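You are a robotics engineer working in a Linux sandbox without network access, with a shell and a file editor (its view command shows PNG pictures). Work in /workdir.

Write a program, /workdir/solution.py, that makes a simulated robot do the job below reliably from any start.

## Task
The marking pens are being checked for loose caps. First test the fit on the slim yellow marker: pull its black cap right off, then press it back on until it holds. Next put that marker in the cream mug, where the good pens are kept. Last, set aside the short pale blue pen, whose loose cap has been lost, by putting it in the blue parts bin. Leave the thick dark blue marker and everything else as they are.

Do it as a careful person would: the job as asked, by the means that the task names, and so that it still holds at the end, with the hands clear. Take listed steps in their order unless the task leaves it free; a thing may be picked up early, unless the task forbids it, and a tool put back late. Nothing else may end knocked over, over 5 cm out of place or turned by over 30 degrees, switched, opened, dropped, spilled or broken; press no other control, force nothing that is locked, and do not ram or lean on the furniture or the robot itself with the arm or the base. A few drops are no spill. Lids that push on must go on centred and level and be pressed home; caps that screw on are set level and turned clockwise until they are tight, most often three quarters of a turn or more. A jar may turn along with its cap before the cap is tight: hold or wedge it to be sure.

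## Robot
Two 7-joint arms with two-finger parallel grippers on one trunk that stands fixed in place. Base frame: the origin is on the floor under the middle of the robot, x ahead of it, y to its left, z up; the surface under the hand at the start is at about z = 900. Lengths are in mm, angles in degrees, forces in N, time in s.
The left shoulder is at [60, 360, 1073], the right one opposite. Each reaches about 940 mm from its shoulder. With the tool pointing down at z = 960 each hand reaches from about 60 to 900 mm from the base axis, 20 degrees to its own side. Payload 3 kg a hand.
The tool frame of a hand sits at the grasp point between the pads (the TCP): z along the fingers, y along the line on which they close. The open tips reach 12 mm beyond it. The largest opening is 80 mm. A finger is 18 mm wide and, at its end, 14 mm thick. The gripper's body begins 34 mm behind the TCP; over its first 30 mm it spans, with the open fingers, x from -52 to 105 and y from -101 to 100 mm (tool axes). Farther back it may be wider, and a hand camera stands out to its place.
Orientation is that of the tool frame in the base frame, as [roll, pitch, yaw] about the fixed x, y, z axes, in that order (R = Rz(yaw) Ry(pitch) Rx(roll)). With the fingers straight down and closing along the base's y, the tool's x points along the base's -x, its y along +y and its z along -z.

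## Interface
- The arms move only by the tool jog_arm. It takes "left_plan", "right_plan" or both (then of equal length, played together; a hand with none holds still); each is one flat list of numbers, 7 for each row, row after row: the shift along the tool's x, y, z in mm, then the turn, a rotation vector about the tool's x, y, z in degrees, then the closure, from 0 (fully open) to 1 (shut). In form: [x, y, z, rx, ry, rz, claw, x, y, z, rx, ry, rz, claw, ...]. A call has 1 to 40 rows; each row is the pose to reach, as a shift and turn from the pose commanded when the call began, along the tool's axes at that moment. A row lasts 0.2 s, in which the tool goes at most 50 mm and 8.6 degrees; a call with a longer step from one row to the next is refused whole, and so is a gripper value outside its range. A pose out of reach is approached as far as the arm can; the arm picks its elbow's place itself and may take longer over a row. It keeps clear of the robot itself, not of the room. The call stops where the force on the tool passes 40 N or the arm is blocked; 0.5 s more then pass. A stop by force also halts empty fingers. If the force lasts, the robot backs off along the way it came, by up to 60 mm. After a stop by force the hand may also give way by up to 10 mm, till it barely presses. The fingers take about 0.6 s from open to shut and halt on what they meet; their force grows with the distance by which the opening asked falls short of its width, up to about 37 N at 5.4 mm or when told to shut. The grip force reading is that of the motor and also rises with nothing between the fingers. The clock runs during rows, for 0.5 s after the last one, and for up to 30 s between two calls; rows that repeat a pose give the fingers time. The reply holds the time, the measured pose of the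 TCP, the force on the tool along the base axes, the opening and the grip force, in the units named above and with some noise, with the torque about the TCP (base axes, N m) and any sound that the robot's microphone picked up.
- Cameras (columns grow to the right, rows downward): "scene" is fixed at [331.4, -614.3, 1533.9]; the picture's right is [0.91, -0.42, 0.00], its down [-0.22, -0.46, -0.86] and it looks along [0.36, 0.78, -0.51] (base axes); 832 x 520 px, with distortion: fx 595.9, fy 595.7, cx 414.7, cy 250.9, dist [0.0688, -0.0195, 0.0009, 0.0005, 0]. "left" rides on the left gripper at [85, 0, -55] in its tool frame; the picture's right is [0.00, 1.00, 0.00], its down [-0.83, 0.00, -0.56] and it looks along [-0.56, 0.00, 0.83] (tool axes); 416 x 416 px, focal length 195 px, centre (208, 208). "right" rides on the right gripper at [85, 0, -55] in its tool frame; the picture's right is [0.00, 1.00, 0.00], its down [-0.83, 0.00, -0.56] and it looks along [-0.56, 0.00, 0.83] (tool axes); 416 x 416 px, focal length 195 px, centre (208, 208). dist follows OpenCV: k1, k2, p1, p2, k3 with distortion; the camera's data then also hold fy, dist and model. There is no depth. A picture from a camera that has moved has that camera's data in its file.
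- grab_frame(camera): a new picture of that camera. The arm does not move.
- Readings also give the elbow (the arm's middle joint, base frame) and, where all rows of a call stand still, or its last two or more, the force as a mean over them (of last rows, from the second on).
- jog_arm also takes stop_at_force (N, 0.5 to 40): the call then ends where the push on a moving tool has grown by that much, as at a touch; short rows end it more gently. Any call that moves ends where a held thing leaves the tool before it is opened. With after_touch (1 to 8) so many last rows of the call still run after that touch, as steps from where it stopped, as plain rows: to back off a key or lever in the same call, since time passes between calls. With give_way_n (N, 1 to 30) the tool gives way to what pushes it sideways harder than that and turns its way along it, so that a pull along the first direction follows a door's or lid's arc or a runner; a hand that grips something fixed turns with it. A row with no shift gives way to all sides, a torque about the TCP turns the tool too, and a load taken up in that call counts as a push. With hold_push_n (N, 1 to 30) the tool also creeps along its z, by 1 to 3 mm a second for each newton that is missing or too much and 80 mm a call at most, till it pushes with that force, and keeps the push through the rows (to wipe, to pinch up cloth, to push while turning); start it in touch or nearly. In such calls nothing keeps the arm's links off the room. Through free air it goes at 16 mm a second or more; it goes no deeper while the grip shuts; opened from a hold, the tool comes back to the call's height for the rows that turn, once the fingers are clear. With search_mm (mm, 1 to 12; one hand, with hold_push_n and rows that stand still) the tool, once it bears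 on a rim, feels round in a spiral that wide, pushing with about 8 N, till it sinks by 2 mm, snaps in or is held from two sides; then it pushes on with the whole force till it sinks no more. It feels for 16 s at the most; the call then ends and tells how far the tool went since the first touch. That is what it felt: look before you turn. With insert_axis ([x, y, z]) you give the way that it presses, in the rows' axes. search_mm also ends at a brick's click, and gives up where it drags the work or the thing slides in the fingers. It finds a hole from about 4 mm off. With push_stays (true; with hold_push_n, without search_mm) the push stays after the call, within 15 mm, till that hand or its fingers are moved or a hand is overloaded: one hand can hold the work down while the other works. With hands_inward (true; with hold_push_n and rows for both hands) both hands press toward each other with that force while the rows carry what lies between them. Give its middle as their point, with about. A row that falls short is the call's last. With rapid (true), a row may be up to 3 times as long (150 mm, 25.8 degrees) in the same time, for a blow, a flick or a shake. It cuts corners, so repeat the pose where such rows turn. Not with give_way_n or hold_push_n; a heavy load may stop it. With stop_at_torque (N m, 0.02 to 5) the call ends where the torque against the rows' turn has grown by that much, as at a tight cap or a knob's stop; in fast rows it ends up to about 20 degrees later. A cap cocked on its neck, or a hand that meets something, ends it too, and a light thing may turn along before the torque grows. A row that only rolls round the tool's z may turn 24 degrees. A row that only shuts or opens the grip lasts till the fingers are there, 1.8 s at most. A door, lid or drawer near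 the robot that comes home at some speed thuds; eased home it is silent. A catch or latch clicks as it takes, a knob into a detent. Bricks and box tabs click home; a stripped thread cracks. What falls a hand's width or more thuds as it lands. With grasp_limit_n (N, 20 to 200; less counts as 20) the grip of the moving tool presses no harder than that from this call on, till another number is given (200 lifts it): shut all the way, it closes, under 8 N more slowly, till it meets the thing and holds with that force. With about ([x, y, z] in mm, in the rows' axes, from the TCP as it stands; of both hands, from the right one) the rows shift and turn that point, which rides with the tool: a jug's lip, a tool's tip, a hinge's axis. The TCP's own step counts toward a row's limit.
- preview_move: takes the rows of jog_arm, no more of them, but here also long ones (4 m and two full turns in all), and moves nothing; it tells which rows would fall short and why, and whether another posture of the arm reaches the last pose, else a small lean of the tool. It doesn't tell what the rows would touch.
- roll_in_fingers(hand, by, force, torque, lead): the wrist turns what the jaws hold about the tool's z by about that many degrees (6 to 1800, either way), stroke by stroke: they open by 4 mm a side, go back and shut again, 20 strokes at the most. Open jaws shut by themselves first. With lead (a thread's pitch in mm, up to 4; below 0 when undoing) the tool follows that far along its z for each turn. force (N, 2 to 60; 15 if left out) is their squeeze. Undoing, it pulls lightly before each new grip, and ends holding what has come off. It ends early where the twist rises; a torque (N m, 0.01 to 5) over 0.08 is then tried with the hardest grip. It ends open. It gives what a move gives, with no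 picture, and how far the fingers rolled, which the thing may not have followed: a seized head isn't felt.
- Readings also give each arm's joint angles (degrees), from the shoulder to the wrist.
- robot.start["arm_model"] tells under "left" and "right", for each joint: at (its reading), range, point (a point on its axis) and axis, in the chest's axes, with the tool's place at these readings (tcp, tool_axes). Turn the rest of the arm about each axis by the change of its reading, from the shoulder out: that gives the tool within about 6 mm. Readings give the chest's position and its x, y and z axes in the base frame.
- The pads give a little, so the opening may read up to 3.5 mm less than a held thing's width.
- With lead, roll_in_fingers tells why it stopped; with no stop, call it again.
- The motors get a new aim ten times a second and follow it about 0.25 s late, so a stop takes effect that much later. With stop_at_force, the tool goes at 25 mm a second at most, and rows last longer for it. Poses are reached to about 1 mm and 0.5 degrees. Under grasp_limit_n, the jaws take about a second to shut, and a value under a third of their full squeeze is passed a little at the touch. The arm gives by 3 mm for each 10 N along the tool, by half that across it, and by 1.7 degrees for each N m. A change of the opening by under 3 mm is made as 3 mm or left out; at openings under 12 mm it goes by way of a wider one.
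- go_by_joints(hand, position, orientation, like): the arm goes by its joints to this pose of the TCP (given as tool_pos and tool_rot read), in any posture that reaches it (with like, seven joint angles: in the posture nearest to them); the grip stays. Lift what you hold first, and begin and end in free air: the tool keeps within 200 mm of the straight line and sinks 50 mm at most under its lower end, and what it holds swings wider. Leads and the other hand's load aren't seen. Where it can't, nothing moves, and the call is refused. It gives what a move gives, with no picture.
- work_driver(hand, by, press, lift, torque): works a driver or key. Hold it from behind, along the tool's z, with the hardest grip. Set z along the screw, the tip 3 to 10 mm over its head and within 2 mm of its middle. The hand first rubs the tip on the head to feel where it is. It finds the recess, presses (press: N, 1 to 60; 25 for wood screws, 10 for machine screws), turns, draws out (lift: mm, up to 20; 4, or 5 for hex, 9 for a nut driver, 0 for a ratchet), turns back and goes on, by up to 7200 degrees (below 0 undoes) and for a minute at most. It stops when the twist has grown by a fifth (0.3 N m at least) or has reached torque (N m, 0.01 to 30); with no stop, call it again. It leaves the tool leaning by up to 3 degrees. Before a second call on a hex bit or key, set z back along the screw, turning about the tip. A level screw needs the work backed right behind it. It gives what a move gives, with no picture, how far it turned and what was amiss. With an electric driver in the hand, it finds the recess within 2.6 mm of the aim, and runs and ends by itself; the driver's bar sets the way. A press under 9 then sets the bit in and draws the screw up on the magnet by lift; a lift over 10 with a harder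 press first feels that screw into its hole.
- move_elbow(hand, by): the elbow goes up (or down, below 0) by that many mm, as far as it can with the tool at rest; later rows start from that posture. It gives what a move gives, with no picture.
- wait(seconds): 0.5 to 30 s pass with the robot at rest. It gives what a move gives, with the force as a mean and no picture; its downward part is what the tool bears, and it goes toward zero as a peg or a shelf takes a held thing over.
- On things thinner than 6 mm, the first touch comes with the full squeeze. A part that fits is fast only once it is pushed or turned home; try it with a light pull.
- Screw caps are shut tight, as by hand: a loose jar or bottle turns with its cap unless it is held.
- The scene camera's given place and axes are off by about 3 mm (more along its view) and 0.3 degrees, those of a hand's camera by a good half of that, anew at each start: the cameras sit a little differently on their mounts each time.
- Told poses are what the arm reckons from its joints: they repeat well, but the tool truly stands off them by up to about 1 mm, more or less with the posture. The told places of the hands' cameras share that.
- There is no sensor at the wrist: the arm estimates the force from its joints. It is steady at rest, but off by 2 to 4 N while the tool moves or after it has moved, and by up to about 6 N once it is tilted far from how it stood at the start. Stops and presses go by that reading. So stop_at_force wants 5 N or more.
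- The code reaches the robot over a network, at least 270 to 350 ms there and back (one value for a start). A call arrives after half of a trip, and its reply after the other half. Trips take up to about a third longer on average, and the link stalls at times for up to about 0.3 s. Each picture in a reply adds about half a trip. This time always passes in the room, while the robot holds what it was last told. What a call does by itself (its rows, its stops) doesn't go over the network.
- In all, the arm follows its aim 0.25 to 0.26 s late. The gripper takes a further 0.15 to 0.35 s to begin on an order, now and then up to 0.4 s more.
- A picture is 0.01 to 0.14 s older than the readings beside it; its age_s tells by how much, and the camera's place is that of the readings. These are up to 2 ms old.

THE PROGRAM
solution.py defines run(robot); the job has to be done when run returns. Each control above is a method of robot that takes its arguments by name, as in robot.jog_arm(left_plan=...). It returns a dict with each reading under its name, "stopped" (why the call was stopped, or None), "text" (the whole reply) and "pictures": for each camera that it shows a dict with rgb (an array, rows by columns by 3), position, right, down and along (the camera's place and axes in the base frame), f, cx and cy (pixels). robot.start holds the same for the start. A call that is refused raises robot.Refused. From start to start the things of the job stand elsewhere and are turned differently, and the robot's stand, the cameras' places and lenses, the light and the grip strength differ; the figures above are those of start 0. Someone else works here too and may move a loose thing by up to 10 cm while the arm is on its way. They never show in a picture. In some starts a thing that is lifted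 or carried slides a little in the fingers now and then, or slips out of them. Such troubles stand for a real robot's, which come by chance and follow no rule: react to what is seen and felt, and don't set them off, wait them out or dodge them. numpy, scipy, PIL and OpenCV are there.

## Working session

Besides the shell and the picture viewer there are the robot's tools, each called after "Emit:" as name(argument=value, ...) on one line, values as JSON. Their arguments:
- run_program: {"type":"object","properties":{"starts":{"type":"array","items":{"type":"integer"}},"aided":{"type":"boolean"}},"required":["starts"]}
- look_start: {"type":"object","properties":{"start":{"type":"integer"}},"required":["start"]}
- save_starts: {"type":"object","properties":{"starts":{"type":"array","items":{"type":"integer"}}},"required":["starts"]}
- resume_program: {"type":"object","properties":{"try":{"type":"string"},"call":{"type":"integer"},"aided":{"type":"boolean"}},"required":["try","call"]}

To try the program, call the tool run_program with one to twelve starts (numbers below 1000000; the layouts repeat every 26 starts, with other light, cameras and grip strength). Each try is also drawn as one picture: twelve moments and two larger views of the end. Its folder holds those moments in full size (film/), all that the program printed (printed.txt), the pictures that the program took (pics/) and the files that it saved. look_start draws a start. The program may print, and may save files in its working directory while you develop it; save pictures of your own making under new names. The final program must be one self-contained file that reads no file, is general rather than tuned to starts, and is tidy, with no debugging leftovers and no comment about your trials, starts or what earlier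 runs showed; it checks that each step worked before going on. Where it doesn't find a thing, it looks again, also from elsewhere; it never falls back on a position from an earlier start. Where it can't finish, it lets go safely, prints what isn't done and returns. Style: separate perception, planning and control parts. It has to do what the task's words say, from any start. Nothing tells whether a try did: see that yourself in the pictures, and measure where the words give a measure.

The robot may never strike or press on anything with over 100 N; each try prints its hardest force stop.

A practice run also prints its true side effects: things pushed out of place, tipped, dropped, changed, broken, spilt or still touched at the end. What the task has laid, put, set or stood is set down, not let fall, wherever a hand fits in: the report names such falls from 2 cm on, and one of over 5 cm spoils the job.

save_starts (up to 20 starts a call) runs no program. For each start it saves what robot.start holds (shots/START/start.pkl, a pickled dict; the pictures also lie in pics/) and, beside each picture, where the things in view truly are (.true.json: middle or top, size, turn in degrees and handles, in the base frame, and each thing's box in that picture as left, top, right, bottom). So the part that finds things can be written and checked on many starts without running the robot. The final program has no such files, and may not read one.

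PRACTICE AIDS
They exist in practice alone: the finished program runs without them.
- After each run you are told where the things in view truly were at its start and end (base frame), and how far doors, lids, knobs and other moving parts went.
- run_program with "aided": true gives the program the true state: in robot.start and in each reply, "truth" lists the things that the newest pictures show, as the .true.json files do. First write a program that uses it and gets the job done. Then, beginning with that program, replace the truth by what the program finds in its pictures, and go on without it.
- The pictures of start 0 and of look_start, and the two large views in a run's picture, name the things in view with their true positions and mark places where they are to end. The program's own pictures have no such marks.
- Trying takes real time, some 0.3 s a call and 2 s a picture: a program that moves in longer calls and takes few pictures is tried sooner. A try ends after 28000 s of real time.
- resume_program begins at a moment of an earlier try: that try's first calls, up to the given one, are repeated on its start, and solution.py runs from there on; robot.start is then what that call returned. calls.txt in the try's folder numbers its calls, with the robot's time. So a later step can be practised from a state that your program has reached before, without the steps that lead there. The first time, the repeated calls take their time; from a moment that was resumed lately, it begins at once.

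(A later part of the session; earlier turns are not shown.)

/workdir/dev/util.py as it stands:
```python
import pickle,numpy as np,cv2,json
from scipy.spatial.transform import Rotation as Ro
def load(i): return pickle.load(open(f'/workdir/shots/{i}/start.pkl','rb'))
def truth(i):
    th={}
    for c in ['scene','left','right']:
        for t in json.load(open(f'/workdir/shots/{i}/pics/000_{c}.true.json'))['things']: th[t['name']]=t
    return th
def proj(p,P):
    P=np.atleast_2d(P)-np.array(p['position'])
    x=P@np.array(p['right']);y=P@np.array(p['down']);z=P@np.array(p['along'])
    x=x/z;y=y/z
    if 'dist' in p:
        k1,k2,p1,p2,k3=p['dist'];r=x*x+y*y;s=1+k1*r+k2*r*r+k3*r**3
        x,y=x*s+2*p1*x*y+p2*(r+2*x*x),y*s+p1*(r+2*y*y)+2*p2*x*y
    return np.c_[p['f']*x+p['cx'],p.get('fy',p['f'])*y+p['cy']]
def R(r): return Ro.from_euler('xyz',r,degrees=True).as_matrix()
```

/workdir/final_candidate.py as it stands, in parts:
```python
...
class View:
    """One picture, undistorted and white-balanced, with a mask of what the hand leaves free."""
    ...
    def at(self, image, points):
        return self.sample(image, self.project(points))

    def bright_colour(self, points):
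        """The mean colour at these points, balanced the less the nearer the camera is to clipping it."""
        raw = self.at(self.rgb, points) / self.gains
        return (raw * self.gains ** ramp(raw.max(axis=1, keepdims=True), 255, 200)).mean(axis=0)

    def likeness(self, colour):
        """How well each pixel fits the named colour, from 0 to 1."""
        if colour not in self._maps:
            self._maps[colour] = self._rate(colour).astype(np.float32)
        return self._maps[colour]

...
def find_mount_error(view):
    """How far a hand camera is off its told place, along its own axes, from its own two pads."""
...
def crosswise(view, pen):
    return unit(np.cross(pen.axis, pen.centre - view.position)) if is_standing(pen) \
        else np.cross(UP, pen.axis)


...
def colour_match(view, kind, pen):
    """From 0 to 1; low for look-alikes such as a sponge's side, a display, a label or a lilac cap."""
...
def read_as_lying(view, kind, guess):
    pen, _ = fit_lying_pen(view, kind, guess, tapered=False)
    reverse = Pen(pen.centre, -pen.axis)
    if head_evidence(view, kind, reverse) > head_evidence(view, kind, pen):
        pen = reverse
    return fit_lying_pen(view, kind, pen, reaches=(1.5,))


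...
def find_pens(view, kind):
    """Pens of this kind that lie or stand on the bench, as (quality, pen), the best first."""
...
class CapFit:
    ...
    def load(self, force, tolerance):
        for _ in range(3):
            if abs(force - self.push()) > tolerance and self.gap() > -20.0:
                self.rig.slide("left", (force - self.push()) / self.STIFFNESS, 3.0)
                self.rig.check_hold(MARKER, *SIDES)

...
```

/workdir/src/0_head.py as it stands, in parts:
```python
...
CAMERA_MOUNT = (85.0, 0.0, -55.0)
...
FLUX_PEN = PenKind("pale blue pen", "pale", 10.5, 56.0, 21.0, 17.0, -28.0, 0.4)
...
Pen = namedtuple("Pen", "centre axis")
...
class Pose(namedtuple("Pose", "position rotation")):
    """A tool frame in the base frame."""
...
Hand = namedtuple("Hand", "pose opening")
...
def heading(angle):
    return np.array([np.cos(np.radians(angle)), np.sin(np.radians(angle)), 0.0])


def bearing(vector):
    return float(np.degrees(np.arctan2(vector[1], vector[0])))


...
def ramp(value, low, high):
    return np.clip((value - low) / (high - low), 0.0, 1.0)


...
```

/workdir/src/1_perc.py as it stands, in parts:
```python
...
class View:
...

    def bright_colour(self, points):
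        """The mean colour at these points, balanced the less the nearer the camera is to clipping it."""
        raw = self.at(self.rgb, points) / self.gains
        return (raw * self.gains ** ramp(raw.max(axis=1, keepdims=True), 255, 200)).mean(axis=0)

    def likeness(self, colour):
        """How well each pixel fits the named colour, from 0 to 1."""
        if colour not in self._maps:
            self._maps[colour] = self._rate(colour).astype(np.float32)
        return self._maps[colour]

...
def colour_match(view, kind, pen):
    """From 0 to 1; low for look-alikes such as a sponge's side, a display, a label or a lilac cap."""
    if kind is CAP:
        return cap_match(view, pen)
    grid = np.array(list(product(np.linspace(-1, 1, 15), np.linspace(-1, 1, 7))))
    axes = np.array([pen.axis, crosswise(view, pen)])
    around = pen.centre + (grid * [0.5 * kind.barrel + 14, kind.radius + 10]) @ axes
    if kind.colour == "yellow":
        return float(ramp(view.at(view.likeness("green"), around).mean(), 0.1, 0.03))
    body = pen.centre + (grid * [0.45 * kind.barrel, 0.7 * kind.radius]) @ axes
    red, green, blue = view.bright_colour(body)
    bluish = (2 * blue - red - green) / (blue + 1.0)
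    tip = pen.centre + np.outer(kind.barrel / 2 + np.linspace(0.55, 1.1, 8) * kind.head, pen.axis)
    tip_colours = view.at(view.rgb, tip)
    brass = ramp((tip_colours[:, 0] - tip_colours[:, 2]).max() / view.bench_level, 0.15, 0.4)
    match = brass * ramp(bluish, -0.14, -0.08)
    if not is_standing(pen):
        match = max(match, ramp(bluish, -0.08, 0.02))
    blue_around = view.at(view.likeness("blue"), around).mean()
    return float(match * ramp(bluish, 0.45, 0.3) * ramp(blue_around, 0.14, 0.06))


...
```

View /workdir/runs/044_start151/film.png

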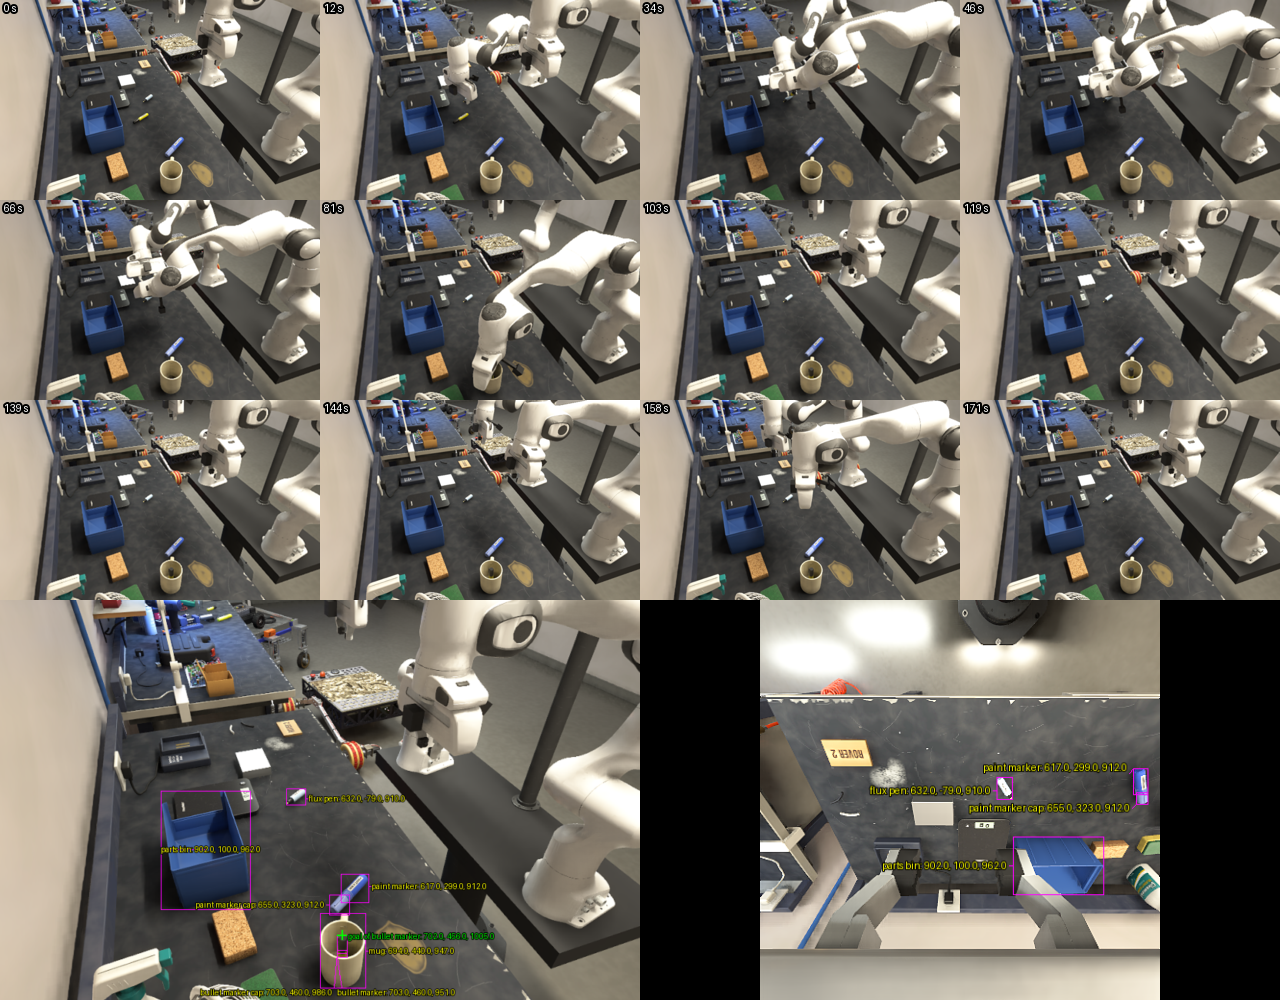

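```bash
cd /workdir && ls runs/044_start151 runs/044_start151/pics | head -120; cat runs/044_start151/calls.txt | cut -c1-120 | tail -45; cat dev/pm.py dev/ld.py dev/wrap.py; ls dev
```

```text
runs/044_start151:
calls.txt
film
film.png
pics
printed.txt
solution.py

runs/044_start151/pics:
000_left.json
000_left.png
000_right.json
000_right.png
000_scene.json
000_scene.png
003_left.json
003_left.png
007_right.json
007_right.png
012_right.json
012_right.png
047_left.json
047_left.png
056_left.json
056_left.png
058_left.json
058_left.png
059_scene.json
059_scene.png
065_right.json
065_right.png
070_scene.json
070_scene.png
071_left.json
071_left.png
072_right.json
072_right.png
076_right.json
076_right.png
081_scene.json
081_scene.png
082_left.json
082_left.png
083_right.json
083_right.png
085_scene.json
085_scene.png
086_left.json
086_left.png
087_right.json
087_right.png
089_scene.json
089_scene.png
090_left.json
090_left.png
091_right.json
091_right.png
093_scene.json
093_scene.png
094_left.json
094_left.png
095_right.json
095_right.png
097_scene.json
097_scene.png
098_left.json
098_left.png
099_right.json
099_right.png
101_scene.json
101_scene.png
102_left.json
102_left.png
103_right.json
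103_right.png
43 86.8 s grab_frame
44 89.9 s jog_arm
45 90.2 s grab_frame
46 90.6 s grab_frame
47 102.7 s go_by_joints
48 108.0 s jog_arm
49 111.2 s jog_arm
50 111.5 s grab_frame
51 113.1 s jog_arm
52 118.9 s go_by_joints
53 119.8 s jog_arm
54 120.1 s grab_frame
55 120.6 s grab_frame
56 121.1 s grab_frame
57 127.4 s jog_arm
58 130.8 s jog_arm
59 131.1 s grab_frame
60 132.8 s jog_arm
61 138.6 s go_by_joints
62 139.6 s jog_arm
63 139.8 s grab_frame
64 140.3 s grab_frame
65 140.8 s grab_frame
66 143.4 s jog_arm
67 143.7 s grab_frame
68 144.2 s grab_frame
69 144.6 s grab_frame
70 147.6 s jog_arm
71 147.9 s grab_frame
72 148.4 s grab_frame
73 148.8 s grab_frame
74 152.8 s jog_arm
75 153.1 s grab_frame
76 153.6 s grab_frame
77 154.0 s grab_frame
78 158.2 s jog_arm
79 158.4 s grab_frame
80 159.0 s grab_frame
81 159.4 s grab_frame
82 163.7 s jog_arm
83 163.9 s grab_frame
84 164.4 s grab_frame
85 164.9 s grab_frame
86 168.2 s go_by_joints
87 170.5 s go_by_joints
import pickle,cv2,numpy as np,sys,glob
# pm.py run ncols numbers...
r,n=sys.argv[1],int(sys.argv[2]);ims=[]
for k in sys.argv[3:]:
    rr=r
    if ':' in k: rr,k=k.split(':')
    f=glob.glob(f'/workdir/runs/{rr}/p{int(k):02d}_*.pkl')[0];im=pickle.load(open(f,'rb'))['pic']['rgb'][:,:,::-1].copy()
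    if im.shape[0]!=416: im=cv2.resize(im,(666,416))[:,125:541].copy()
    cv2.putText(im,rr[4:]+' '+f.split('/')[-1][:-4],(4,410),0,.5,(0,255,255));ims.append(im)
while len(ims)%n: ims.append(ims[0]*0)
cv2.imwrite('/workdir/dev/z.png',np.vstack([np.hstack(ims[i:i+n]) for i in range(0,len(ims),n)]))
import sys,time,glob;sys.path.insert(0,'/workdir/dev')
from util import load,truth,pickle,json
exec(''.join(open(f).read() for f in sorted(glob.glob('/workdir/src/*.py'))))
cv2.setNumThreads(1)
np.set_printoptions(precision=1,suppress=True,linewidth=170)
def hand(st,c): return None if c=='scene' else Hand(Pose(np.array(st[c+'_tool_pos']),Rotation.from_euler('xyz',st[c+'_tool_rot'],degrees=True).as_matrix()),st[c+'_grip_width'])
def calib(d):
    C={}
    for c,p in d['pictures'].items():
        v=View(p,hand(d,c));C[c]=(v.gains,np.zeros(3) if c=='scene' else find_mount_error(v))
    return C
def sviews(i):
    d=load(i);C=calib(d);return {c:View(p,hand(d,c),*C[c]) for c,p in d['pictures'].items()}
def tmug(T):
    m=T['mug'];return np.array(m['centre'])-18.5*heading(m['yaw']),m['yaw']
def tbin(T):
    b=T['parts bin'];return np.array(b['centre']),b['yaw']+90
def perr(pen,kind,T):
    t=T['bullet marker' if kind is MARKER else 'flux pen'];d=pen.centre-t['centre']
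    return np.array([d@pen.axis,d@np.cross(UP,pen.axis),bearing(pen.axis)])
def rviews(run):
    i=int(run.split('start')[1]);out=[]
    f=f'/workdir/runs/{run}/start.pkl'
    C=calib(pickle.load(open(f,'rb')) if glob.glob(f) else load(i))
    for f in sorted(glob.glob(f'/workdir/runs/{run}/p*.pkl')):
        d=pickle.load(open(f,'rb'));c=f.split('_')[-1][:-4]
        v=View(d['pic'],hand(d['state'],c),*C[c]);v.T=dict(truth(i%26));v.T.update({t['name']:t for t in d['truth'] or []});v.name=f.split('/')[-1][:-4];v.state=d['state'];out.append(v)
    return out


# ---- development logging ----
import pickle, re
_run = run
def _f(a, n=0): return str(np.round(np.asarray(a, float), n).tolist()).replace('.0,', ',').replace('.0]', ']').replace(' ', '')
class _Spy:
    def __init__(s, r):
        s.r, s.start, s.Refused, s.n, s.last, s.calls = r, r.start, r.Refused, 0, r.start, 0
        s.log = open('log.txt', 'w'); s.tag = ''
        pickle.dump(r.start, open('start.pkl', 'wb'))
    def say(s, *a): print(*a, file=s.log, flush=True)
    def go_by_joints(s, **k): return s.jog_arm('go_by_joints', **k)
    def jog_arm(s, name='jog_arm', **k):
        s.calls += 1
        try: l = s.last = getattr(s.r, name)(**k)
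        except s.Refused as e: s.say('REFUSED', name, e); raise
        if name != 'jog_arm': s.say(name, k['hand'], _f(l[k['hand']+'_joint angles']))
        ex = [x for x in l['text'].split('\n') if not x.startswith(('left j', 'right j', 'left_', 'right_', 'chest', 'time_s', 'stopped in'))]
        s.say(f"{s.calls} t{l['time_s']:.0f}", *[f"{h[0].upper() if h+'_plan' in k else h[0]}{_f(l[h+'_tool_pos'],1)} F{_f(l[h+'_contact_force'])} w{l[h+'_grip_width']}" for h in SIDES], 'STOP' if l['stopped'] else '', ' '.join(ex)[:160])
        return l
    def grab_frame(s, camera):
        s.calls += 1
        r = s.r.grab_frame(camera=camera); s.n += 1
        pickle.dump({'pic': r['pictures'][camera], 'truth': r.get('truth'), 'state': {k: v for k, v in s.last.items() if k != 'pictures'}}, open(f'p{s.n:02d}_{camera}.pkl', 'wb'))
        t = ''
        for x in r.get('truth') or []:
            if 'bullet' in x['name'] or 'flux' in x['name']:
                for h in SIDES:
                    p = Pose(np.array(s.last[h+'_tool_pos']), Rotation.from_euler('xyz', s.last[h+'_tool_rot'], degrees=True).as_matrix()).to_tool(x['centre'])
                    if np.linalg.norm(p) < 75 and s.last[h+'_grip_width'] < 26: t += f" {x['name'].split()[-1]}@{h[0]}{_f(p,1)}t{x['tilt']}"
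        s.say(f'{s.calls} PIC p{s.n:02d}_{camera}', t)
        return r
    def __getattr__(s, n): return getattr(s.r, n)
def run(robot):
    spy = _Spy(robot)
    def trace(owner, name, show):
        f = owner[name] if isinstance(owner, dict) else getattr(owner, name)
        def g(*a, **k):
            if show is None: spy.say('>', name)
            r = f(*a, **k)
            if show is not None: spy.say('=', name, show(r, a))
            return r
        owner.__setitem__(name, g) if isinstance(owner, dict) else setattr(owner, name, g)
    G = globals()
    if 'traced' not in G:
        G['traced'] = 1
        for n in ('present', 'take_end', 'measure', 'recover', 'regain_cap', 'try_grasp', 'let_left_have', 'stand_in_mug', 'lower_into_bin', 'clear_hands', 'set_down', 'nudge'): trace(Job, n, None)
        for n in ('pull_off','press_home'): trace(CapFit, n, None)
        for n in ('press','find_neck','is_round_neck'): trace(CapFit, n, lambda r, a: f'{r} gap {a[0].gap():.1f} x {a[0].shift()[2]:.1f}')
        for n in ('marker_in_mug', 'pen_in_bin', 'still_lies_there', 'is_uncapped', 'barrel_in_hand'): trace(G, n, lambda r, a: r)
        for n in ('look_at_mug', 'look_at_bin'): trace(Job, n, lambda r, a: f'mug {_f(a[0].mug.centre[:2],1)} bin {_f([*a[0].bin.centre[:2],a[0].bin.yaw],1)}')
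        trace(G, 'plan_bin_entry', lambda r, a: f"{_f(coordinates('left', r.entry))} ov{r.overlap} fall {fall_height(r.entry, r.overlap):.1f}")
        trace(G, 'plan_grasp', lambda r, a: r and f"{r.side} {_f(coordinates(r.side, r.pose)[:4],1)} {r.opening:.0f} {r.direct} pen {_f(a[1].centre[:2],1)}")
        trace(G, 'mouth_area', lambda r, a: f'{r:.2f} axis {bearing(a[1].axis):.0f}')
        if EXTRA: EXTRA(spy)
    _run(spy)
    print('time', spy.last['time_s'], 'pics', spy.n)
EXTRA = None
base.py
bin1.py
cands.pkl
col.py
cs.sh
dbg.py
e1.py
e2.py
e3.py
e4.py
e5.py
final_039.py
hand.py
hand2.py
ld.py
lg.sh
m0.png
m1.png
m2.png
m3.png
mont.py
o1.txt
o2.txt
opt.py
opt2.py
pm.py
sm.sh
src_before_recovery
sub.py
t1.py
t10.py
t11.py
t12.py
t13.py
t2.py
t20.py
t21.py
t22.py
t23.py
t24.py
t25.py
t26.py
t27.py
t28.pkl
t28.py
t29.py
t3.py
t30.py
t31.py
t32.py
t33.py
t34.py
t35.py
t36.py
t37.py
t38.py
t39.py
t4.py
t40.py
t41.py
t42.py
t43.py
t5.py
t6.py
t7.py
t8.py
t9.py
tr.py
util.py
wrap.py
x1.py
x10.py
x11.py
x2.py
x3.py
x4.py
x5.py
x6.py
x7.py
x8.py
x9.py
z.png
z1.png
```

```bash
cd /workdir && cat runs/044_start151/pics/065_right.json; echo; cat runs/044_start151/pics/070_scene.json; echo; cat dev/util.py; cat dev/t42.py; python3 - <<'E'
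import cv2,numpy as np
d='/workdir/runs/044_start151/pics/'
ims=[cv2.imread(d+n+'.png') for n in ('065_right','076_right','087_right','091_right','094_left','099_right')]
cv2.imwrite('/workdir/dev/z.png',np.vstack([np.hstack(ims[:3]),np.hstack(ims[3:])]))
E
```

```text
{"position": [688.5, -45.6, 1100.7], "right": [0.5305, -0.8476, 0.0047], "down": [-0.7015, -0.436, 0.5637], "along": [-0.4758, -0.3023, -0.826], "f": 195.3, "cx": 208.0, "cy": 208.0, "age_s": 0.097}
{"position": [893.5, 874.0, 1651.1], "right": [-0.9421, 0.3353, 0.0], "down": [0.199, 0.5591, -0.8048], "along": [-0.2699, -0.7582, -0.5935], "f": 555.3, "cx": 414.7, "cy": 250.9, "fy": 555.1, "dist": [0.0688, -0.0195, 0.0009, 0.0005, 0], "model": "radial", "age_s": 0.125}
import pickle,numpy as np,cv2,json
from scipy.spatial.transform import Rotation as Ro
def load(i): return pickle.load(open(f'/workdir/shots/{i}/start.pkl','rb'))
def truth(i):
    th={}
    for c in ['scene','left','right']:
        for t in json.load(open(f'/workdir/shots/{i}/pics/000_{c}.true.json'))['things']: th[t['name']]=t
    return th
def proj(p,P):
    P=np.atleast_2d(P)-np.array(p['position'])
    x=P@np.array(p['right']);y=P@np.array(p['down']);z=P@np.array(p['along'])
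    x=x/z;y=y/z
    if 'dist' in p:
        k1,k2,p1,p2,k3=p['dist'];r=x*x+y*y;s=1+k1*r+k2*r*r+k3*r**3
        x,y=x*s+2*p1*x*y+p2*(r+2*x*x),y*s+p1*(r+2*y*y)+2*p2*x*y
    return np.c_[p['f']*x+p['cx'],p.get('fy',p['f'])*y+p['cy']]
def R(r): return Ro.from_euler('xyz',r,degrees=True).as_matrix()
exec(open('/workdir/dev/ld.py').read())
from multiprocessing import Pool
import os
def one(i):
    T={**truth(i%26),**truth(i)};V=list(sviews(i).values());msg=[]
    mug,b=find_mug(V),find_bin(V)
    if mug is None or b is None: return i,['NONE',mug,b],None
    c,y=tmug(T);em=np.linalg.norm((mug.centre-c)[:2]);ey=abs(wrap(mug.yaw-y));c,y=tbin(T);eb=np.linalg.norm((b.centre-c)[:2]);eby=abs(wrap(b.yaw-y))
    if em>8 or ey>30: msg.append(f'mug {em:.0f} {ey:.0f}')
    if eb>10 or eby>4: msg.append(f'bin {eb:.0f} {eby:.0f}')
    W=[without_vessels(v,mug,b) for v in V];qs=[]
    for kind,n,off in((MARKER,'bullet marker',-12),(FLUX_PEN,'flux pen',-9.5)):
        t=np.array(T[n]['centre'])+off*heading(24)
        r=locate_pen(W,kind,())
        if len(r)!=1 or np.linalg.norm(r[0].centre-t)>12 or r[0].axis@heading(24)<.9: msg.append(f'{n} {[(p.centre-t)[:2].round().tolist()+[round(bearing(p.axis))] for p in r]}')
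        qs.append([max([q for q,p in find_pens(w,kind) if np.linalg.norm(p.centre-t)<20],default=0) for w in W])
    return i,msg,(qs,[fit_mug([v],mug.centre)[1] for v in V],[v.bench_level for v in V],list(sviews(i)))
with Pool(2) as P: R=P.map(one,sorted(int(s) for s in os.listdir('shots')),1)
for i,m,_ in R:
    if m: print(i,m)
Q=np.array([r[2][0] for r in R if r[2]]);print(R[0][2][3]);np.set_printoptions(precision=2)
print(np.percentile(Q,[0,5,15,50],axis=0).reshape(4,-1));print('mug',np.percentile([r[2][1] for r in R if r[2]],[0,5,50],axis=0),'level',np.percentile([r[2][2] for r in R if r[2]],[0,50,100],axis=0))
```

View /workdir/dev/z.png

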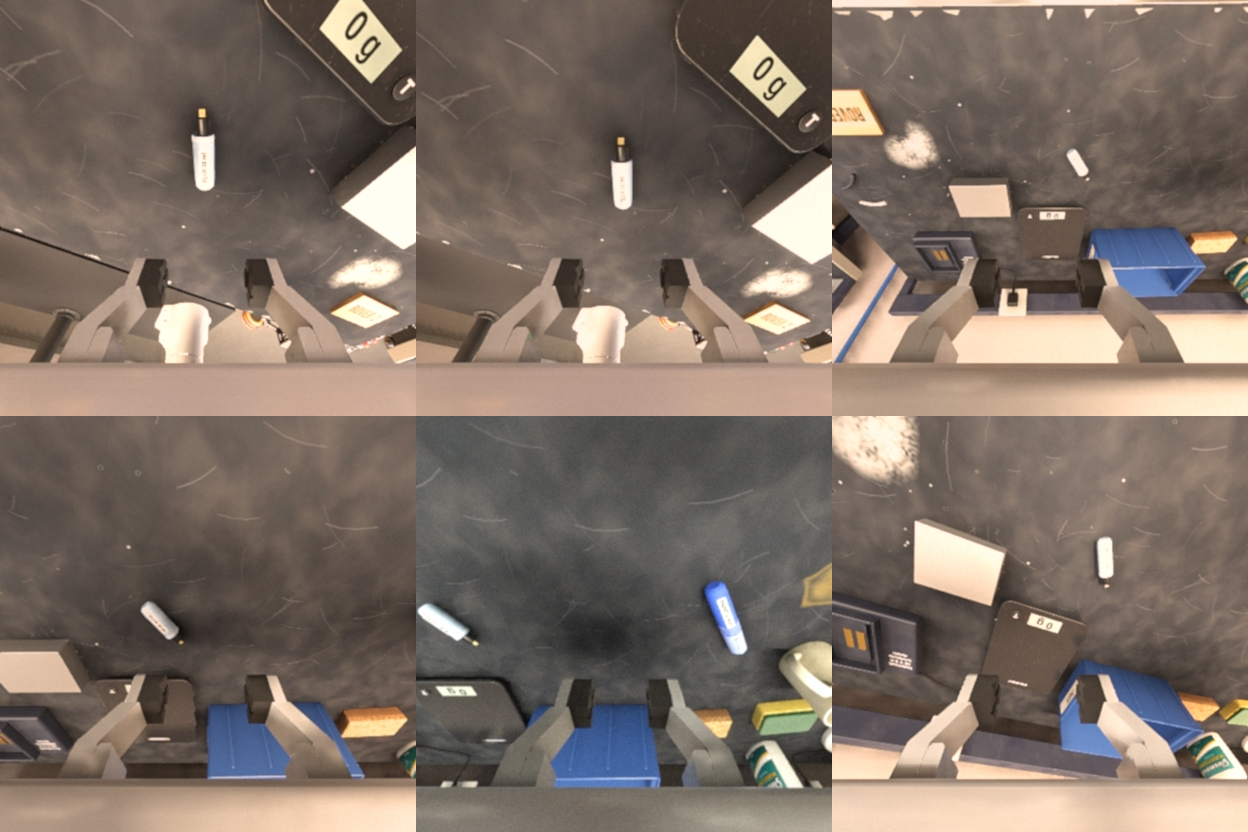

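```bash
cd /workdir && cat > dev/pv.py <<'E'
exec(open('/workdir/dev/ld.py').read())
from PIL import Image
import os
MNT=np.array([[0,1,0],[-0.83,0,-0.56],[-0.56,0,0.83]]);MNT=MNT/np.linalg.norm(MNT,axis=1,keepdims=True)
def readpic(f):
    p=json.load(open(f[:-4]+'.json'));p['rgb']=np.array(Image.open(f).convert('RGB'));return p
def handof(p,opening):
    A=np.array([p['right'],p['down'],p['along']]);R=A.T@MNT
    return Hand(Pose(np.array(p['position'])-R@np.array(CAMERA_MOUNT),R),opening)
def pviews(run,opening=45.):
    C={};out=[]
    for f in sorted(glob.glob(f'/workdir/runs/{run}/pics/[0-9]*.png')):
        n,c=os.path.basename(f)[:-4].split('_')[:2];p=readpic(f)
        h=None if c=='scene' else handof(p,80. if n=='000' else opening)
        if n=='000':
            v=View(p,h);C[c]=(v.gains,np.zeros(3) if c=='scene' else find_mount_error(v))
        v=View(p,h,*C[c]);v.name=n+'_'+c;out.append(v)
    return out
E
cat > dev/t44.py <<'E'
exec(open('/workdir/dev/pv.py').read())
np.set_printoptions(precision=2)
t=np.array([632,-79,910.5])-9.5*heading(24)
for v in pviews('044_start151'):
    g=Pen(t,heading(24))
    if v.at(v.free,t[None])[0]<.9: continue
    pen,q=read_as_lying(v,FLUX_PEN,g)
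    grid = np.array(list(product(np.linspace(-1, 1, 15), np.linspace(-1, 1, 7))));axes = np.array([pen.axis, crosswise(v, pen)])
    body = pen.centre + (grid * [0.45 * 56, 0.7 * 10.5]) @ axes
    r,gg,b=v.bright_colour(body)
    print(v.name,'lvl %.0f'%v.bench_level,v.gains,'q %.2f cm %.2f'%(q,colour_match(v,FLUX_PEN,pen)),'bluish %.2f'%((2*b-r-gg)/(b+1)),'raw',(v.at(v.rgb,body)/v.gains).mean(0).round(),'pale %.2f'%v.at(v.likeness('pale'),body).mean(),(pen.centre-t)[:2].round(),round(bearing(pen.axis)),[(round(q,2),(p.centre-t)[:2].round().tolist()) for q,p in find_pens(v,FLUX_PEN)])
E
python3 dev/t44.py
```

```text
000_left lvl 75 [0.97 0.99 1.04] q 0.94 cm 1.00 bluish 0.07 raw [227. 234. 235.] pale 1.00 [ 1. -4.] 33 [(np.float64(0.94), [2.0, -3.0])]
000_right lvl 67 [0.87 1.02 1.15] q 0.93 cm 0.35 bluish -0.04 raw [234. 217. 205.] pale 1.00 [ 1. -1.] 34 []
000_scene lvl 64 [0.99 0.99 1.02] q 0.75 cm 1.00 bluish 0.16 raw [192. 206. 213.] pale 0.93 [-5. -2.] 33 [(np.float64(0.76), [-6.0, -2.0])]
003_left lvl 80 [0.97 0.99 1.04] q 0.83 cm 1.00 bluish 0.05 raw [239. 244. 246.] pale 0.99 [ -1. -10.] 33 []
047_left lvl 81 [0.97 0.99 1.04] q 0.91 cm 1.00 bluish 0.04 raw [241. 245. 246.] pale 0.99 [ -5. -15.] 35 []
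056_left lvl 92 [0.97 0.99 1.04] q 0.81 cm 0.94 bluish 0.01 raw [249. 251. 251.] pale 0.99 [ -1. -10.] 32 []
058_left lvl 83 [0.97 0.99 1.04] q 0.88 cm 1.00 bluish 0.01 raw [251. 253. 252.] pale 1.00 [-1. -3.] 33 [(np.float64(0.88), [-1.0, -3.0])]
059_scene lvl 65 [0.99 0.99 1.02] q 0.77 cm 1.00 bluish 0.13 raw [200. 213. 219.] pale 0.92 [-14.  -7.] 33 [(np.float64(0.8), [-13.0, -7.0])]
065_right lvl 90 [0.87 1.02 1.15] q 0.91 cm 0.25 bluish -0.13 raw [251. 243. 229.] pale 1.00 [-2. -3.] 34 []
070_scene lvl 64 [0.99 0.99 1.02] q 0.82 cm 1.00 bluish 0.12 raw [213. 225. 231.] pale 0.97 [-11.  -6.] 34 [(np.float64(0.77), [-5.0, -1.0])]
071_left lvl 86 [0.97 0.99 1.04] q 0.93 cm 1.00 bluish 0.03 raw [246. 249. 250.] pale 1.00 [ 2. -3.] 32 [(np.float64(0.93), [2.0, -3.0])]
072_right lvl 79 [0.87 1.02 1.15] q 0.92 cm 0.00 bluish -0.18 raw [246. 221. 207.] pale 1.00 [ 1. -1.] 33 []
076_right lvl 86 [0.87 1.02 1.15] q 0.81 cm 0.00 bluish -0.15 raw [251. 241. 225.] pale 1.00 [-1. -2.] 33 []
081_scene lvl 64 [0.99 0.99 1.02] q 0.78 cm 1.00 bluish 0.11 raw [205. 218. 223.] pale 0.92 [-14.  -7.] 33 [(np.float64(0.78), [-6.0, -2.0])]
082_left lvl 81 [0.97 0.99 1.04] q 0.93 cm 1.00 bluish 0.05 raw [235. 239. 240.] pale 1.00 [ 2. -4.] 32 [(np.float64(0.93), [2.0, -4.0])]
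083_right lvl 85 [0.87 1.02 1.15] q 0.93 cm 0.00 bluish -0.14 raw [249. 239. 224.] pale 1.00 [ 1. -1.] 33 []
085_scene lvl 65 [0.99 0.99 1.02] q 0.80 cm 1.00 bluish 0.12 raw [205. 218. 224.] pale 0.94 [-13.  -7.] 34 [(np.float64(0.77), [-5.0, -1.0])]
086_left lvl 96 [0.97 0.99 1.04] q 0.93 cm 0.92 bluish 0.01 raw [252. 253. 254.] pale 1.00 [ 2. -4.] 32 [(np.float64(0.85), [2.0, -4.0]), (np.float64(0.38), [350.0, -328.0])]
087_right lvl 97 [0.87 1.02 1.15] q 0.96 cm 0.00 bluish -0.18 raw [252. 237. 222.] pale 1.00 [ 0. -0.] 33 []
089_scene lvl 62 [0.99 0.99 1.02] q 0.60 cm 1.00 bluish 0.22 raw [125. 137. 144.] pale 0.81 [-5.  0.] 36 [(np.float64(0.58), [-15.0, -8.0])]
090_left lvl 85 [0.97 0.99 1.04] q 0.67 cm 1.00 bluish 0.19 raw [172. 182. 186.] pale 0.83 [ 1. -3.] 37 [(np.float64(0.67), [1.0, -3.0])]
091_right lvl 83 [0.87 1.02 1.15] q 0.80 cm 1.00 bluish 0.08 raw [205. 190. 180.] pale 0.94 [ 1. -2.] 34 [(np.float64(0.8), [1.0, -2.0])]
093_scene lvl 65 [0.99 0.99 1.02] q 0.77 cm 1.00 bluish 0.12 raw [202. 215. 220.] pale 0.92 [-14.  -7.] 33 [(np.float64(0.76), [-5.0, -1.0])]
094_left lvl 85 [0.97 0.99 1.04] q 0.84 cm 1.00 bluish 0.02 raw [248. 252. 252.] pale 1.00 [ 3. -4.] 33 [(np.float64(0.83), [3.0, -4.0])]
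095_right lvl 79 [0.87 1.02 1.15] q 0.93 cm 0.00 bluish -0.17 raw [246. 225. 210.] pale 1.00 [ 1. -1.] 33 []
097_scene lvl 61 [0.99 0.99 1.02] q 0.77 cm 1.00 bluish 0.12 raw [211. 225. 230.] pale 0.97 [-7. -2.] 33 [(np.float64(0.79), [-13.0, -7.0])]
098_left lvl 88 [0.97 0.99 1.04] q 0.67 cm 0.93 bluish 0.01 raw [231. 232. 231.] pale 0.88 [7. 0.] 33 [(np.float64(0.85), [-2.0, -6.0]), (np.float64(0.37), [351.0, -337.0])]
099_right lvl 103 [0.87 1.02 1.15] q 0.95 cm 0.00 bluish -0.13 raw [254. 252. 237.] pale 1.00 [-0. -1.] 34 []
101_scene lvl 66 [0.99 0.99 1.02] q 0.79 cm 1.00 bluish 0.11 raw [213. 226. 231.] pale 0.96 [-6. -2.] 33 [(np.float64(0.77), [-5.0, -1.0])]
102_left lvl 90 [0.97 0.99 1.04] q 0.92 cm 0.90 bluish 0.01 raw [252. 254. 254.] pale 1.00 [ 3. -4.] 32 [(np.float64(0.83), [3.0, -4.0])]
103_right lvl 83 [0.87 1.02 1.15] q 0.93 cm 0.00 bluish -0.19 raw [251. 234. 218.] pale 1.00 [4. 0.] -148 []
```

```bash
cd /workdir && python3 - <<'E'
p='src/1_perc.py'
s=open(p).read()
old=s[s.index('    def bright_colour(self, points):'):s.index('    def likeness(self, colour):')]
new='''    def blueness(self, points):
        """The least and the most that the colour at these points may lean to blue.

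        The two differ where the camera is near to clipping, which upsets the white balance."""
        balanced = self.at(self.rgb, points)
        raw = balanced / self.gains
        unbalanced = raw * self.gains ** ramp(raw.max(axis=1, keepdims=True), 255, 200)
        red, green, blue = np.transpose([balanced.mean(axis=0), unbalanced.mean(axis=0)])
        return np.sort((2 * blue - red - green) / (blue + 1.0))

'''
s=s.replace(old,new)
s=s.replace('''    red, green, blue = view.bright_colour(body)
    bluish = (2 * blue - red - green) / (blue + 1.0)
''','''    least_blue, most_blue = view.blueness(body)
''')
s=s.replace('brass * ramp(bluish, -0.14, -0.08)','brass * ramp(most_blue, -0.14, -0.08)').replace('max(match, ramp(bluish, -0.08, 0.02))','max(match, ramp(most_blue, -0.08, 0.02))').replace('match * ramp(bluish, 0.45, 0.3)','match * ramp(least_blue, 0.45, 0.3)')
open(p,'w').write(s)
E
grep -n bluish src/*; sed -i 's/r,gg,b=v.bright_colour(body)/bl=v.blueness(body)/; s/.bluish %.2f.%((2\*b-r-gg)\/(b+1))/bl/' dev/t44.py; python3 dev/t44.py | grep right; ls runs | cut -c1-3 | uniq -c | tr '\n' ' '; nproc; ls shots | wc -l
```

```text
000_right lvl 67 [0.87 1.02 1.15] q 0.93 cm 1.00 [-0.04  0.2 ] raw [234. 217. 205.] pale 1.00 [ 1. -1.] 34 [(np.float64(0.93), [1.0, -1.0])]
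065_right lvl 90 [0.87 1.02 1.15] q 0.91 cm 1.00 [-0.13  0.23] raw [251. 243. 229.] pale 1.00 [-2. -3.] 34 [(np.float64(0.91), [-3.0, -3.0])]
072_right lvl 79 [0.87 1.02 1.15] q 0.92 cm 1.00 [-0.18  0.16] raw [246. 221. 207.] pale 1.00 [ 1. -1.] 33 [(np.float64(0.93), [-0.0, -1.0]), (np.float64(0.81), [148.0, -47.0])]
076_right lvl 86 [0.87 1.02 1.15] q 0.81 cm 1.00 [-0.15  0.21] raw [251. 241. 225.] pale 1.00 [-1. -2.] 33 [(np.float64(0.83), [-2.0, -2.0])]
083_right lvl 85 [0.87 1.02 1.15] q 0.93 cm 1.00 [-0.14  0.21] raw [249. 239. 224.] pale 1.00 [ 1. -1.] 33 [(np.float64(0.94), [149.0, -46.0]), (np.float64(0.93), [1.0, -1.0])]
087_right lvl 97 [0.87 1.02 1.15] q 0.96 cm 1.00 [-0.18  0.19] raw [252. 237. 222.] pale 1.00 [ 0. -0.] 33 [(np.float64(0.96), [1.0, -0.0]), (np.float64(0.82), [149.0, -49.0])]
091_right lvl 83 [0.87 1.02 1.15] q 0.80 cm 1.00 [0.08 0.2 ] raw [205. 190. 180.] pale 0.94 [ 1. -2.] 34 [(np.float64(0.8), [1.0, -2.0])]
095_right lvl 79 [0.87 1.02 1.15] q 0.93 cm 1.00 [-0.17  0.17] raw [246. 225. 210.] pale 1.00 [ 1. -1.] 33 [(np.float64(0.93), [0.0, -1.0]), (np.float64(0.65), [148.0, -43.0])]
099_right lvl 103 [0.87 1.02 1.15] q 0.95 cm 1.00 [-0.13  0.24] raw [254. 252. 237.] pale 1.00 [-0. -1.] 34 [(np.float64(0.95), [-0.0, -0.0]), (np.float64(0.86), [146.0, -46.0])]
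103_right lvl 83 [0.87 1.02 1.15] q 0.93 cm 1.00 [-0.19  0.18] raw [251. 234. 218.] pale 1.00 [4. 0.] -148 [(np.float64(0.93), [3.0, -0.0]), (np.float64(0.65), [152.0, -50.0])]
      1 003       1 004       1 005       1 006      10 007       2 008       4 009       8 010       1 011       2 012       1 013      12 014       1 015       1 016       1 017       1 018       6 019       8 020       6 021       6 022       6 023       8 024       6 025       1 026       1 027       1 028       3 029       6 030       6 031       3 032       4 033       3 034      12 035      12 039       1 040       3 041       4 042      12 043      12 044 2
86
```

Emit:
save_starts(starts=[600,601,602,603,604,605,606,607,608,609,610,611,612,613,614,615,616,617,618,619])

```text
shots/600: start.pkl, pics/000_scene.true.json, pics/000_right.true.json, pics/000_left.true.json
shots/601: start.pkl, pics/000_scene.true.json, pics/000_right.true.json, pics/000_left.true.json
shots/602: start.pkl, pics/000_scene.true.json, pics/000_right.true.json, pics/000_left.true.json
shots/603: start.pkl, pics/000_scene.true.json, pics/000_right.true.json, pics/000_left.true.json
shots/604: start.pkl, pics/000_scene.true.json, pics/000_right.true.json, pics/000_left.true.json
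shots/605: start.pkl, pics/000_scene.true.json, pics/000_right.true.json, pics/000_left.true.json
shots/606: start.pkl, pics/000_scene.true.json, pics/000_right.true.json, pics/000_left.true.json
shots/607: start.pkl, pics/000_scene.true.json, pics/000_right.true.json, pics/000_left.true.json
shots/608: start.pkl, pics/000_scene.true.json, pics/000_right.true.json, pics/000_left.true.json
shots/609: start.pkl, pics/000_scene.true.json, pics/000_right.true.json, pics/000_left.true.json
shots/610: start.pkl, pics/000_scene.true.json, pics/000_right.true.json, pics/000_left.true.json
shots/611: start.pkl, pics/000_scene.true.json, pics/000_right.true.json, pics/000_left.true.json
shots/612: start.pkl, pics/000_scene.true.json, pics/000_right.true.json, pics/000_left.true.json
shots/613: start.pkl, pics/000_scene.true.json, pics/000_right.true.json, pics/000_left.true.json
shots/614: start.pkl, pics/000_scene.true.json, pics/000_right.true.json, pics/000_left.true.json
shots/615: start.pkl, pics/000_scene.true.json, pics/000_right.true.json, pics/000_left.true.json
shots/616: start.pkl, pics/000_scene.true.json, pics/000_right.true.json, pics/000_left.true.json
shots/617: start.pkl, pics/000_scene.true.json, pics/000_right.true.json, pics/000_left.true.json
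shots/618: start.pkl, pics/000_scene.true.json, pics/000_right.true.json, pics/000_left.true.json
shots/619: start.pkl, pics/000_scene.true.json, pics/000_right.true.json, pics/000_left.true.json
```

Emit:
save_starts(starts=[620,621,622,623,624,625,626,627,628,629,630,631,632,633,634,635,636,637,638,639])

```text
shots/620: start.pkl, pics/000_scene.true.json, pics/000_right.true.json, pics/000_left.true.json
shots/621: start.pkl, pics/000_scene.true.json, pics/000_right.true.json, pics/000_left.true.json
shots/622: start.pkl, pics/000_scene.true.json, pics/000_right.true.json, pics/000_left.true.json
shots/623: start.pkl, pics/000_scene.true.json, pics/000_right.true.json, pics/000_left.true.json
shots/624: start.pkl, pics/000_scene.true.json, pics/000_right.true.json, pics/000_left.true.json
shots/625: start.pkl, pics/000_scene.true.json, pics/000_right.true.json, pics/000_left.true.json
shots/626: start.pkl, pics/000_scene.true.json, pics/000_right.true.json, pics/000_left.true.json
shots/627: start.pkl, pics/000_scene.true.json, pics/000_right.true.json, pics/000_left.true.json
shots/628: start.pkl, pics/000_scene.true.json, pics/000_right.true.json, pics/000_left.true.json
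shots/629: start.pkl, pics/000_scene.true.json, pics/000_right.true.json, pics/000_left.true.json
shots/630: start.pkl, pics/000_scene.true.json, pics/000_right.true.json, pics/000_left.true.json
shots/631: start.pkl, pics/000_scene.true.json, pics/000_right.true.json, pics/000_left.true.json
shots/632: start.pkl, pics/000_scene.true.json, pics/000_right.true.json, pics/000_left.true.json
shots/633: start.pkl, pics/000_scene.true.json, pics/000_right.true.json, pics/000_left.true.json
shots/634: start.pkl, pics/000_scene.true.json, pics/000_right.true.json, pics/000_left.true.json
shots/635: start.pkl, pics/000_scene.true.json, pics/000_right.true.json, pics/000_left.true.json
shots/636: start.pkl, pics/000_scene.true.json, pics/000_right.true.json, pics/000_left.true.json
shots/637: start.pkl, pics/000_scene.true.json, pics/000_right.true.json, pics/000_left.true.json
shots/638: start.pkl, pics/000_scene.true.json, pics/000_right.true.json, pics/000_left.true.json
shots/639: start.pkl, pics/000_scene.true.json, pics/000_right.true.json, pics/000_left.true.json
```

Emit:
save_starts(starts=[640,641,642,643,644,645,646,647,648,649,650,651,652,653,654,655,656,657,658,659])

```text
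shots/640: start.pkl, pics/000_scene.true.json, pics/000_right.true.json, pics/000_left.true.json
shots/641: start.pkl, pics/000_scene.true.json, pics/000_right.true.json, pics/000_left.true.json
shots/642: start.pkl, pics/000_scene.true.json, pics/000_right.true.json, pics/000_left.true.json
shots/643: start.pkl, pics/000_scene.true.json, pics/000_right.true.json, pics/000_left.true.json
shots/644: start.pkl, pics/000_scene.true.json, pics/000_right.true.json, pics/000_left.true.json
shots/645: start.pkl, pics/000_scene.true.json, pics/000_right.true.json, pics/000_left.true.json
shots/646: start.pkl, pics/000_scene.true.json, pics/000_right.true.json, pics/000_left.true.json
shots/647: start.pkl, pics/000_scene.true.json, pics/000_right.true.json, pics/000_left.true.json
shots/648: start.pkl, pics/000_scene.true.json, pics/000_right.true.json, pics/000_left.true.json
shots/649: start.pkl, pics/000_scene.true.json, pics/000_right.true.json, pics/000_left.true.json
shots/650: start.pkl, pics/000_scene.true.json, pics/000_right.true.json, pics/000_left.true.json
shots/651: start.pkl, pics/000_scene.true.json, pics/000_right.true.json, pics/000_left.true.json
shots/652: start.pkl, pics/000_scene.true.json, pics/000_right.true.json, pics/000_left.true.json
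shots/653: start.pkl, pics/000_scene.true.json, pics/000_right.true.json, pics/000_left.true.json
shots/654: start.pkl, pics/000_scene.true.json, pics/000_right.true.json, pics/000_left.true.json
shots/655: start.pkl, pics/000_scene.true.json, pics/000_right.true.json, pics/000_left.true.json
shots/656: start.pkl, pics/000_scene.true.json, pics/000_right.true.json, pics/000_left.true.json
shots/657: start.pkl, pics/000_scene.true.json, pics/000_right.true.json, pics/000_left.true.json
shots/658: start.pkl, pics/000_scene.true.json, pics/000_right.true.json, pics/000_left.true.json
shots/659: start.pkl, pics/000_scene.true.json, pics/000_right.true.json, pics/000_left.true.json
```

Emit:
save_starts(starts=[660,661,662,663,664,665,666,667,668,669,670,671,672,673,674,675,676,677,678,679])

```text
shots/660: start.pkl, pics/000_scene.true.json, pics/000_right.true.json, pics/000_left.true.json
shots/661: start.pkl, pics/000_scene.true.json, pics/000_right.true.json, pics/000_left.true.json
shots/662: start.pkl, pics/000_scene.true.json, pics/000_right.true.json, pics/000_left.true.json
shots/663: start.pkl, pics/000_scene.true.json, pics/000_right.true.json, pics/000_left.true.json
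shots/664: start.pkl, pics/000_scene.true.json, pics/000_right.true.json, pics/000_left.true.json
shots/665: start.pkl, pics/000_scene.true.json, pics/000_right.true.json, pics/000_left.true.json
shots/666: start.pkl, pics/000_scene.true.json, pics/000_right.true.json, pics/000_left.true.json
shots/667: start.pkl, pics/000_scene.true.json, pics/000_right.true.json, pics/000_left.true.json
shots/668: start.pkl, pics/000_scene.true.json, pics/000_right.true.json, pics/000_left.true.json
shots/669: start.pkl, pics/000_scene.true.json, pics/000_right.true.json, pics/000_left.true.json
shots/670: start.pkl, pics/000_scene.true.json, pics/000_right.true.json, pics/000_left.true.json
shots/671: start.pkl, pics/000_scene.true.json, pics/000_right.true.json, pics/000_left.true.json
shots/672: start.pkl, pics/000_scene.true.json, pics/000_right.true.json, pics/000_left.true.json
shots/673: start.pkl, pics/000_scene.true.json, pics/000_right.true.json, pics/000_left.true.json
shots/674: start.pkl, pics/000_scene.true.json, pics/000_right.true.json, pics/000_left.true.json
shots/675: start.pkl, pics/000_scene.true.json, pics/000_right.true.json, pics/000_left.true.json
shots/676: start.pkl, pics/000_scene.true.json, pics/000_right.true.json, pics/000_left.true.json
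shots/677: start.pkl, pics/000_scene.true.json, pics/000_right.true.json, pics/000_left.true.json
shots/678: start.pkl, pics/000_scene.true.json, pics/000_right.true.json, pics/000_left.true.json
shots/679: start.pkl, pics/000_scene.true.json, pics/000_right.true.json, pics/000_left.true.json
```

Emit:
save_starts(starts=[680,681,682,683,684,685,686,687,688,689,690,691,692,693,694,695,696,697,698,699])

```text
shots/680: start.pkl, pics/000_scene.true.json, pics/000_right.true.json, pics/000_left.true.json
shots/681: start.pkl, pics/000_scene.true.json, pics/000_right.true.json, pics/000_left.true.json
shots/682: start.pkl, pics/000_scene.true.json, pics/000_right.true.json, pics/000_left.true.json
shots/683: start.pkl, pics/000_scene.true.json, pics/000_right.true.json, pics/000_left.true.json
shots/684: start.pkl, pics/000_scene.true.json, pics/000_right.true.json, pics/000_left.true.json
shots/685: start.pkl, pics/000_scene.true.json, pics/000_right.true.json, pics/000_left.true.json
shots/686: start.pkl, pics/000_scene.true.json, pics/000_right.true.json, pics/000_left.true.json
shots/687: start.pkl, pics/000_scene.true.json, pics/000_right.true.json, pics/000_left.true.json
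shots/688: start.pkl, pics/000_scene.true.json, pics/000_right.true.json, pics/000_left.true.json
shots/689: start.pkl, pics/000_scene.true.json, pics/000_right.true.json, pics/000_left.true.json
shots/690: start.pkl, pics/000_scene.true.json, pics/000_right.true.json, pics/000_left.true.json
shots/691: start.pkl, pics/000_scene.true.json, pics/000_right.true.json, pics/000_left.true.json
shots/692: start.pkl, pics/000_scene.true.json, pics/000_right.true.json, pics/000_left.true.json
shots/693: start.pkl, pics/000_scene.true.json, pics/000_right.true.json, pics/000_left.true.json
shots/694: start.pkl, pics/000_scene.true.json, pics/000_right.true.json, pics/000_left.true.json
shots/695: start.pkl, pics/000_scene.true.json, pics/000_right.true.json, pics/000_left.true.json
shots/696: start.pkl, pics/000_scene.true.json, pics/000_right.true.json, pics/000_left.true.json
shots/697: start.pkl, pics/000_scene.true.json, pics/000_right.true.json, pics/000_left.true.json
shots/698: start.pkl, pics/000_scene.true.json, pics/000_right.true.json, pics/000_left.true.json
shots/699: start.pkl, pics/000_scene.true.json, pics/000_right.true.json, pics/000_left.true.json
```

Emit:
save_starts(starts=[700,701,702,703,704,705,706,707,708,709,710,711,712,713,714,715,716,717,718,719])

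```text
shots/700: start.pkl, pics/000_scene.true.json, pics/000_right.true.json, pics/000_left.true.json
shots/701: start.pkl, pics/000_scene.true.json, pics/000_right.true.json, pics/000_left.true.json
shots/702: start.pkl, pics/000_scene.true.json, pics/000_right.true.json, pics/000_left.true.json
shots/703: start.pkl, pics/000_scene.true.json, pics/000_right.true.json, pics/000_left.true.json
shots/704: start.pkl, pics/000_scene.true.json, pics/000_right.true.json, pics/000_left.true.json
shots/705: start.pkl, pics/000_scene.true.json, pics/000_right.true.json, pics/000_left.true.json
shots/706: start.pkl, pics/000_scene.true.json, pics/000_right.true.json, pics/000_left.true.json
shots/707: start.pkl, pics/000_scene.true.json, pics/000_right.true.json, pics/000_left.true.json
shots/708: start.pkl, pics/000_scene.true.json, pics/000_right.true.json, pics/000_left.true.json
shots/709: start.pkl, pics/000_scene.true.json, pics/000_right.true.json, pics/000_left.true.json
shots/710: start.pkl, pics/000_scene.true.json, pics/000_right.true.json, pics/000_left.true.json
shots/711: start.pkl, pics/000_scene.true.json, pics/000_right.true.json, pics/000_left.true.json
shots/712: start.pkl, pics/000_scene.true.json, pics/000_right.true.json, pics/000_left.true.json
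shots/713: start.pkl, pics/000_scene.true.json, pics/000_right.true.json, pics/000_left.true.json
shots/714: start.pkl, pics/000_scene.true.json, pics/000_right.true.json, pics/000_left.true.json
shots/715: start.pkl, pics/000_scene.true.json, pics/000_right.true.json, pics/000_left.true.json
shots/716: start.pkl, pics/000_scene.true.json, pics/000_right.true.json, pics/000_left.true.json
shots/717: start.pkl, pics/000_scene.true.json, pics/000_right.true.json, pics/000_left.true.json
shots/718: start.pkl, pics/000_scene.true.json, pics/000_right.true.json, pics/000_left.true.json
shots/719: start.pkl, pics/000_scene.true.json, pics/000_right.true.json, pics/000_left.true.json
```

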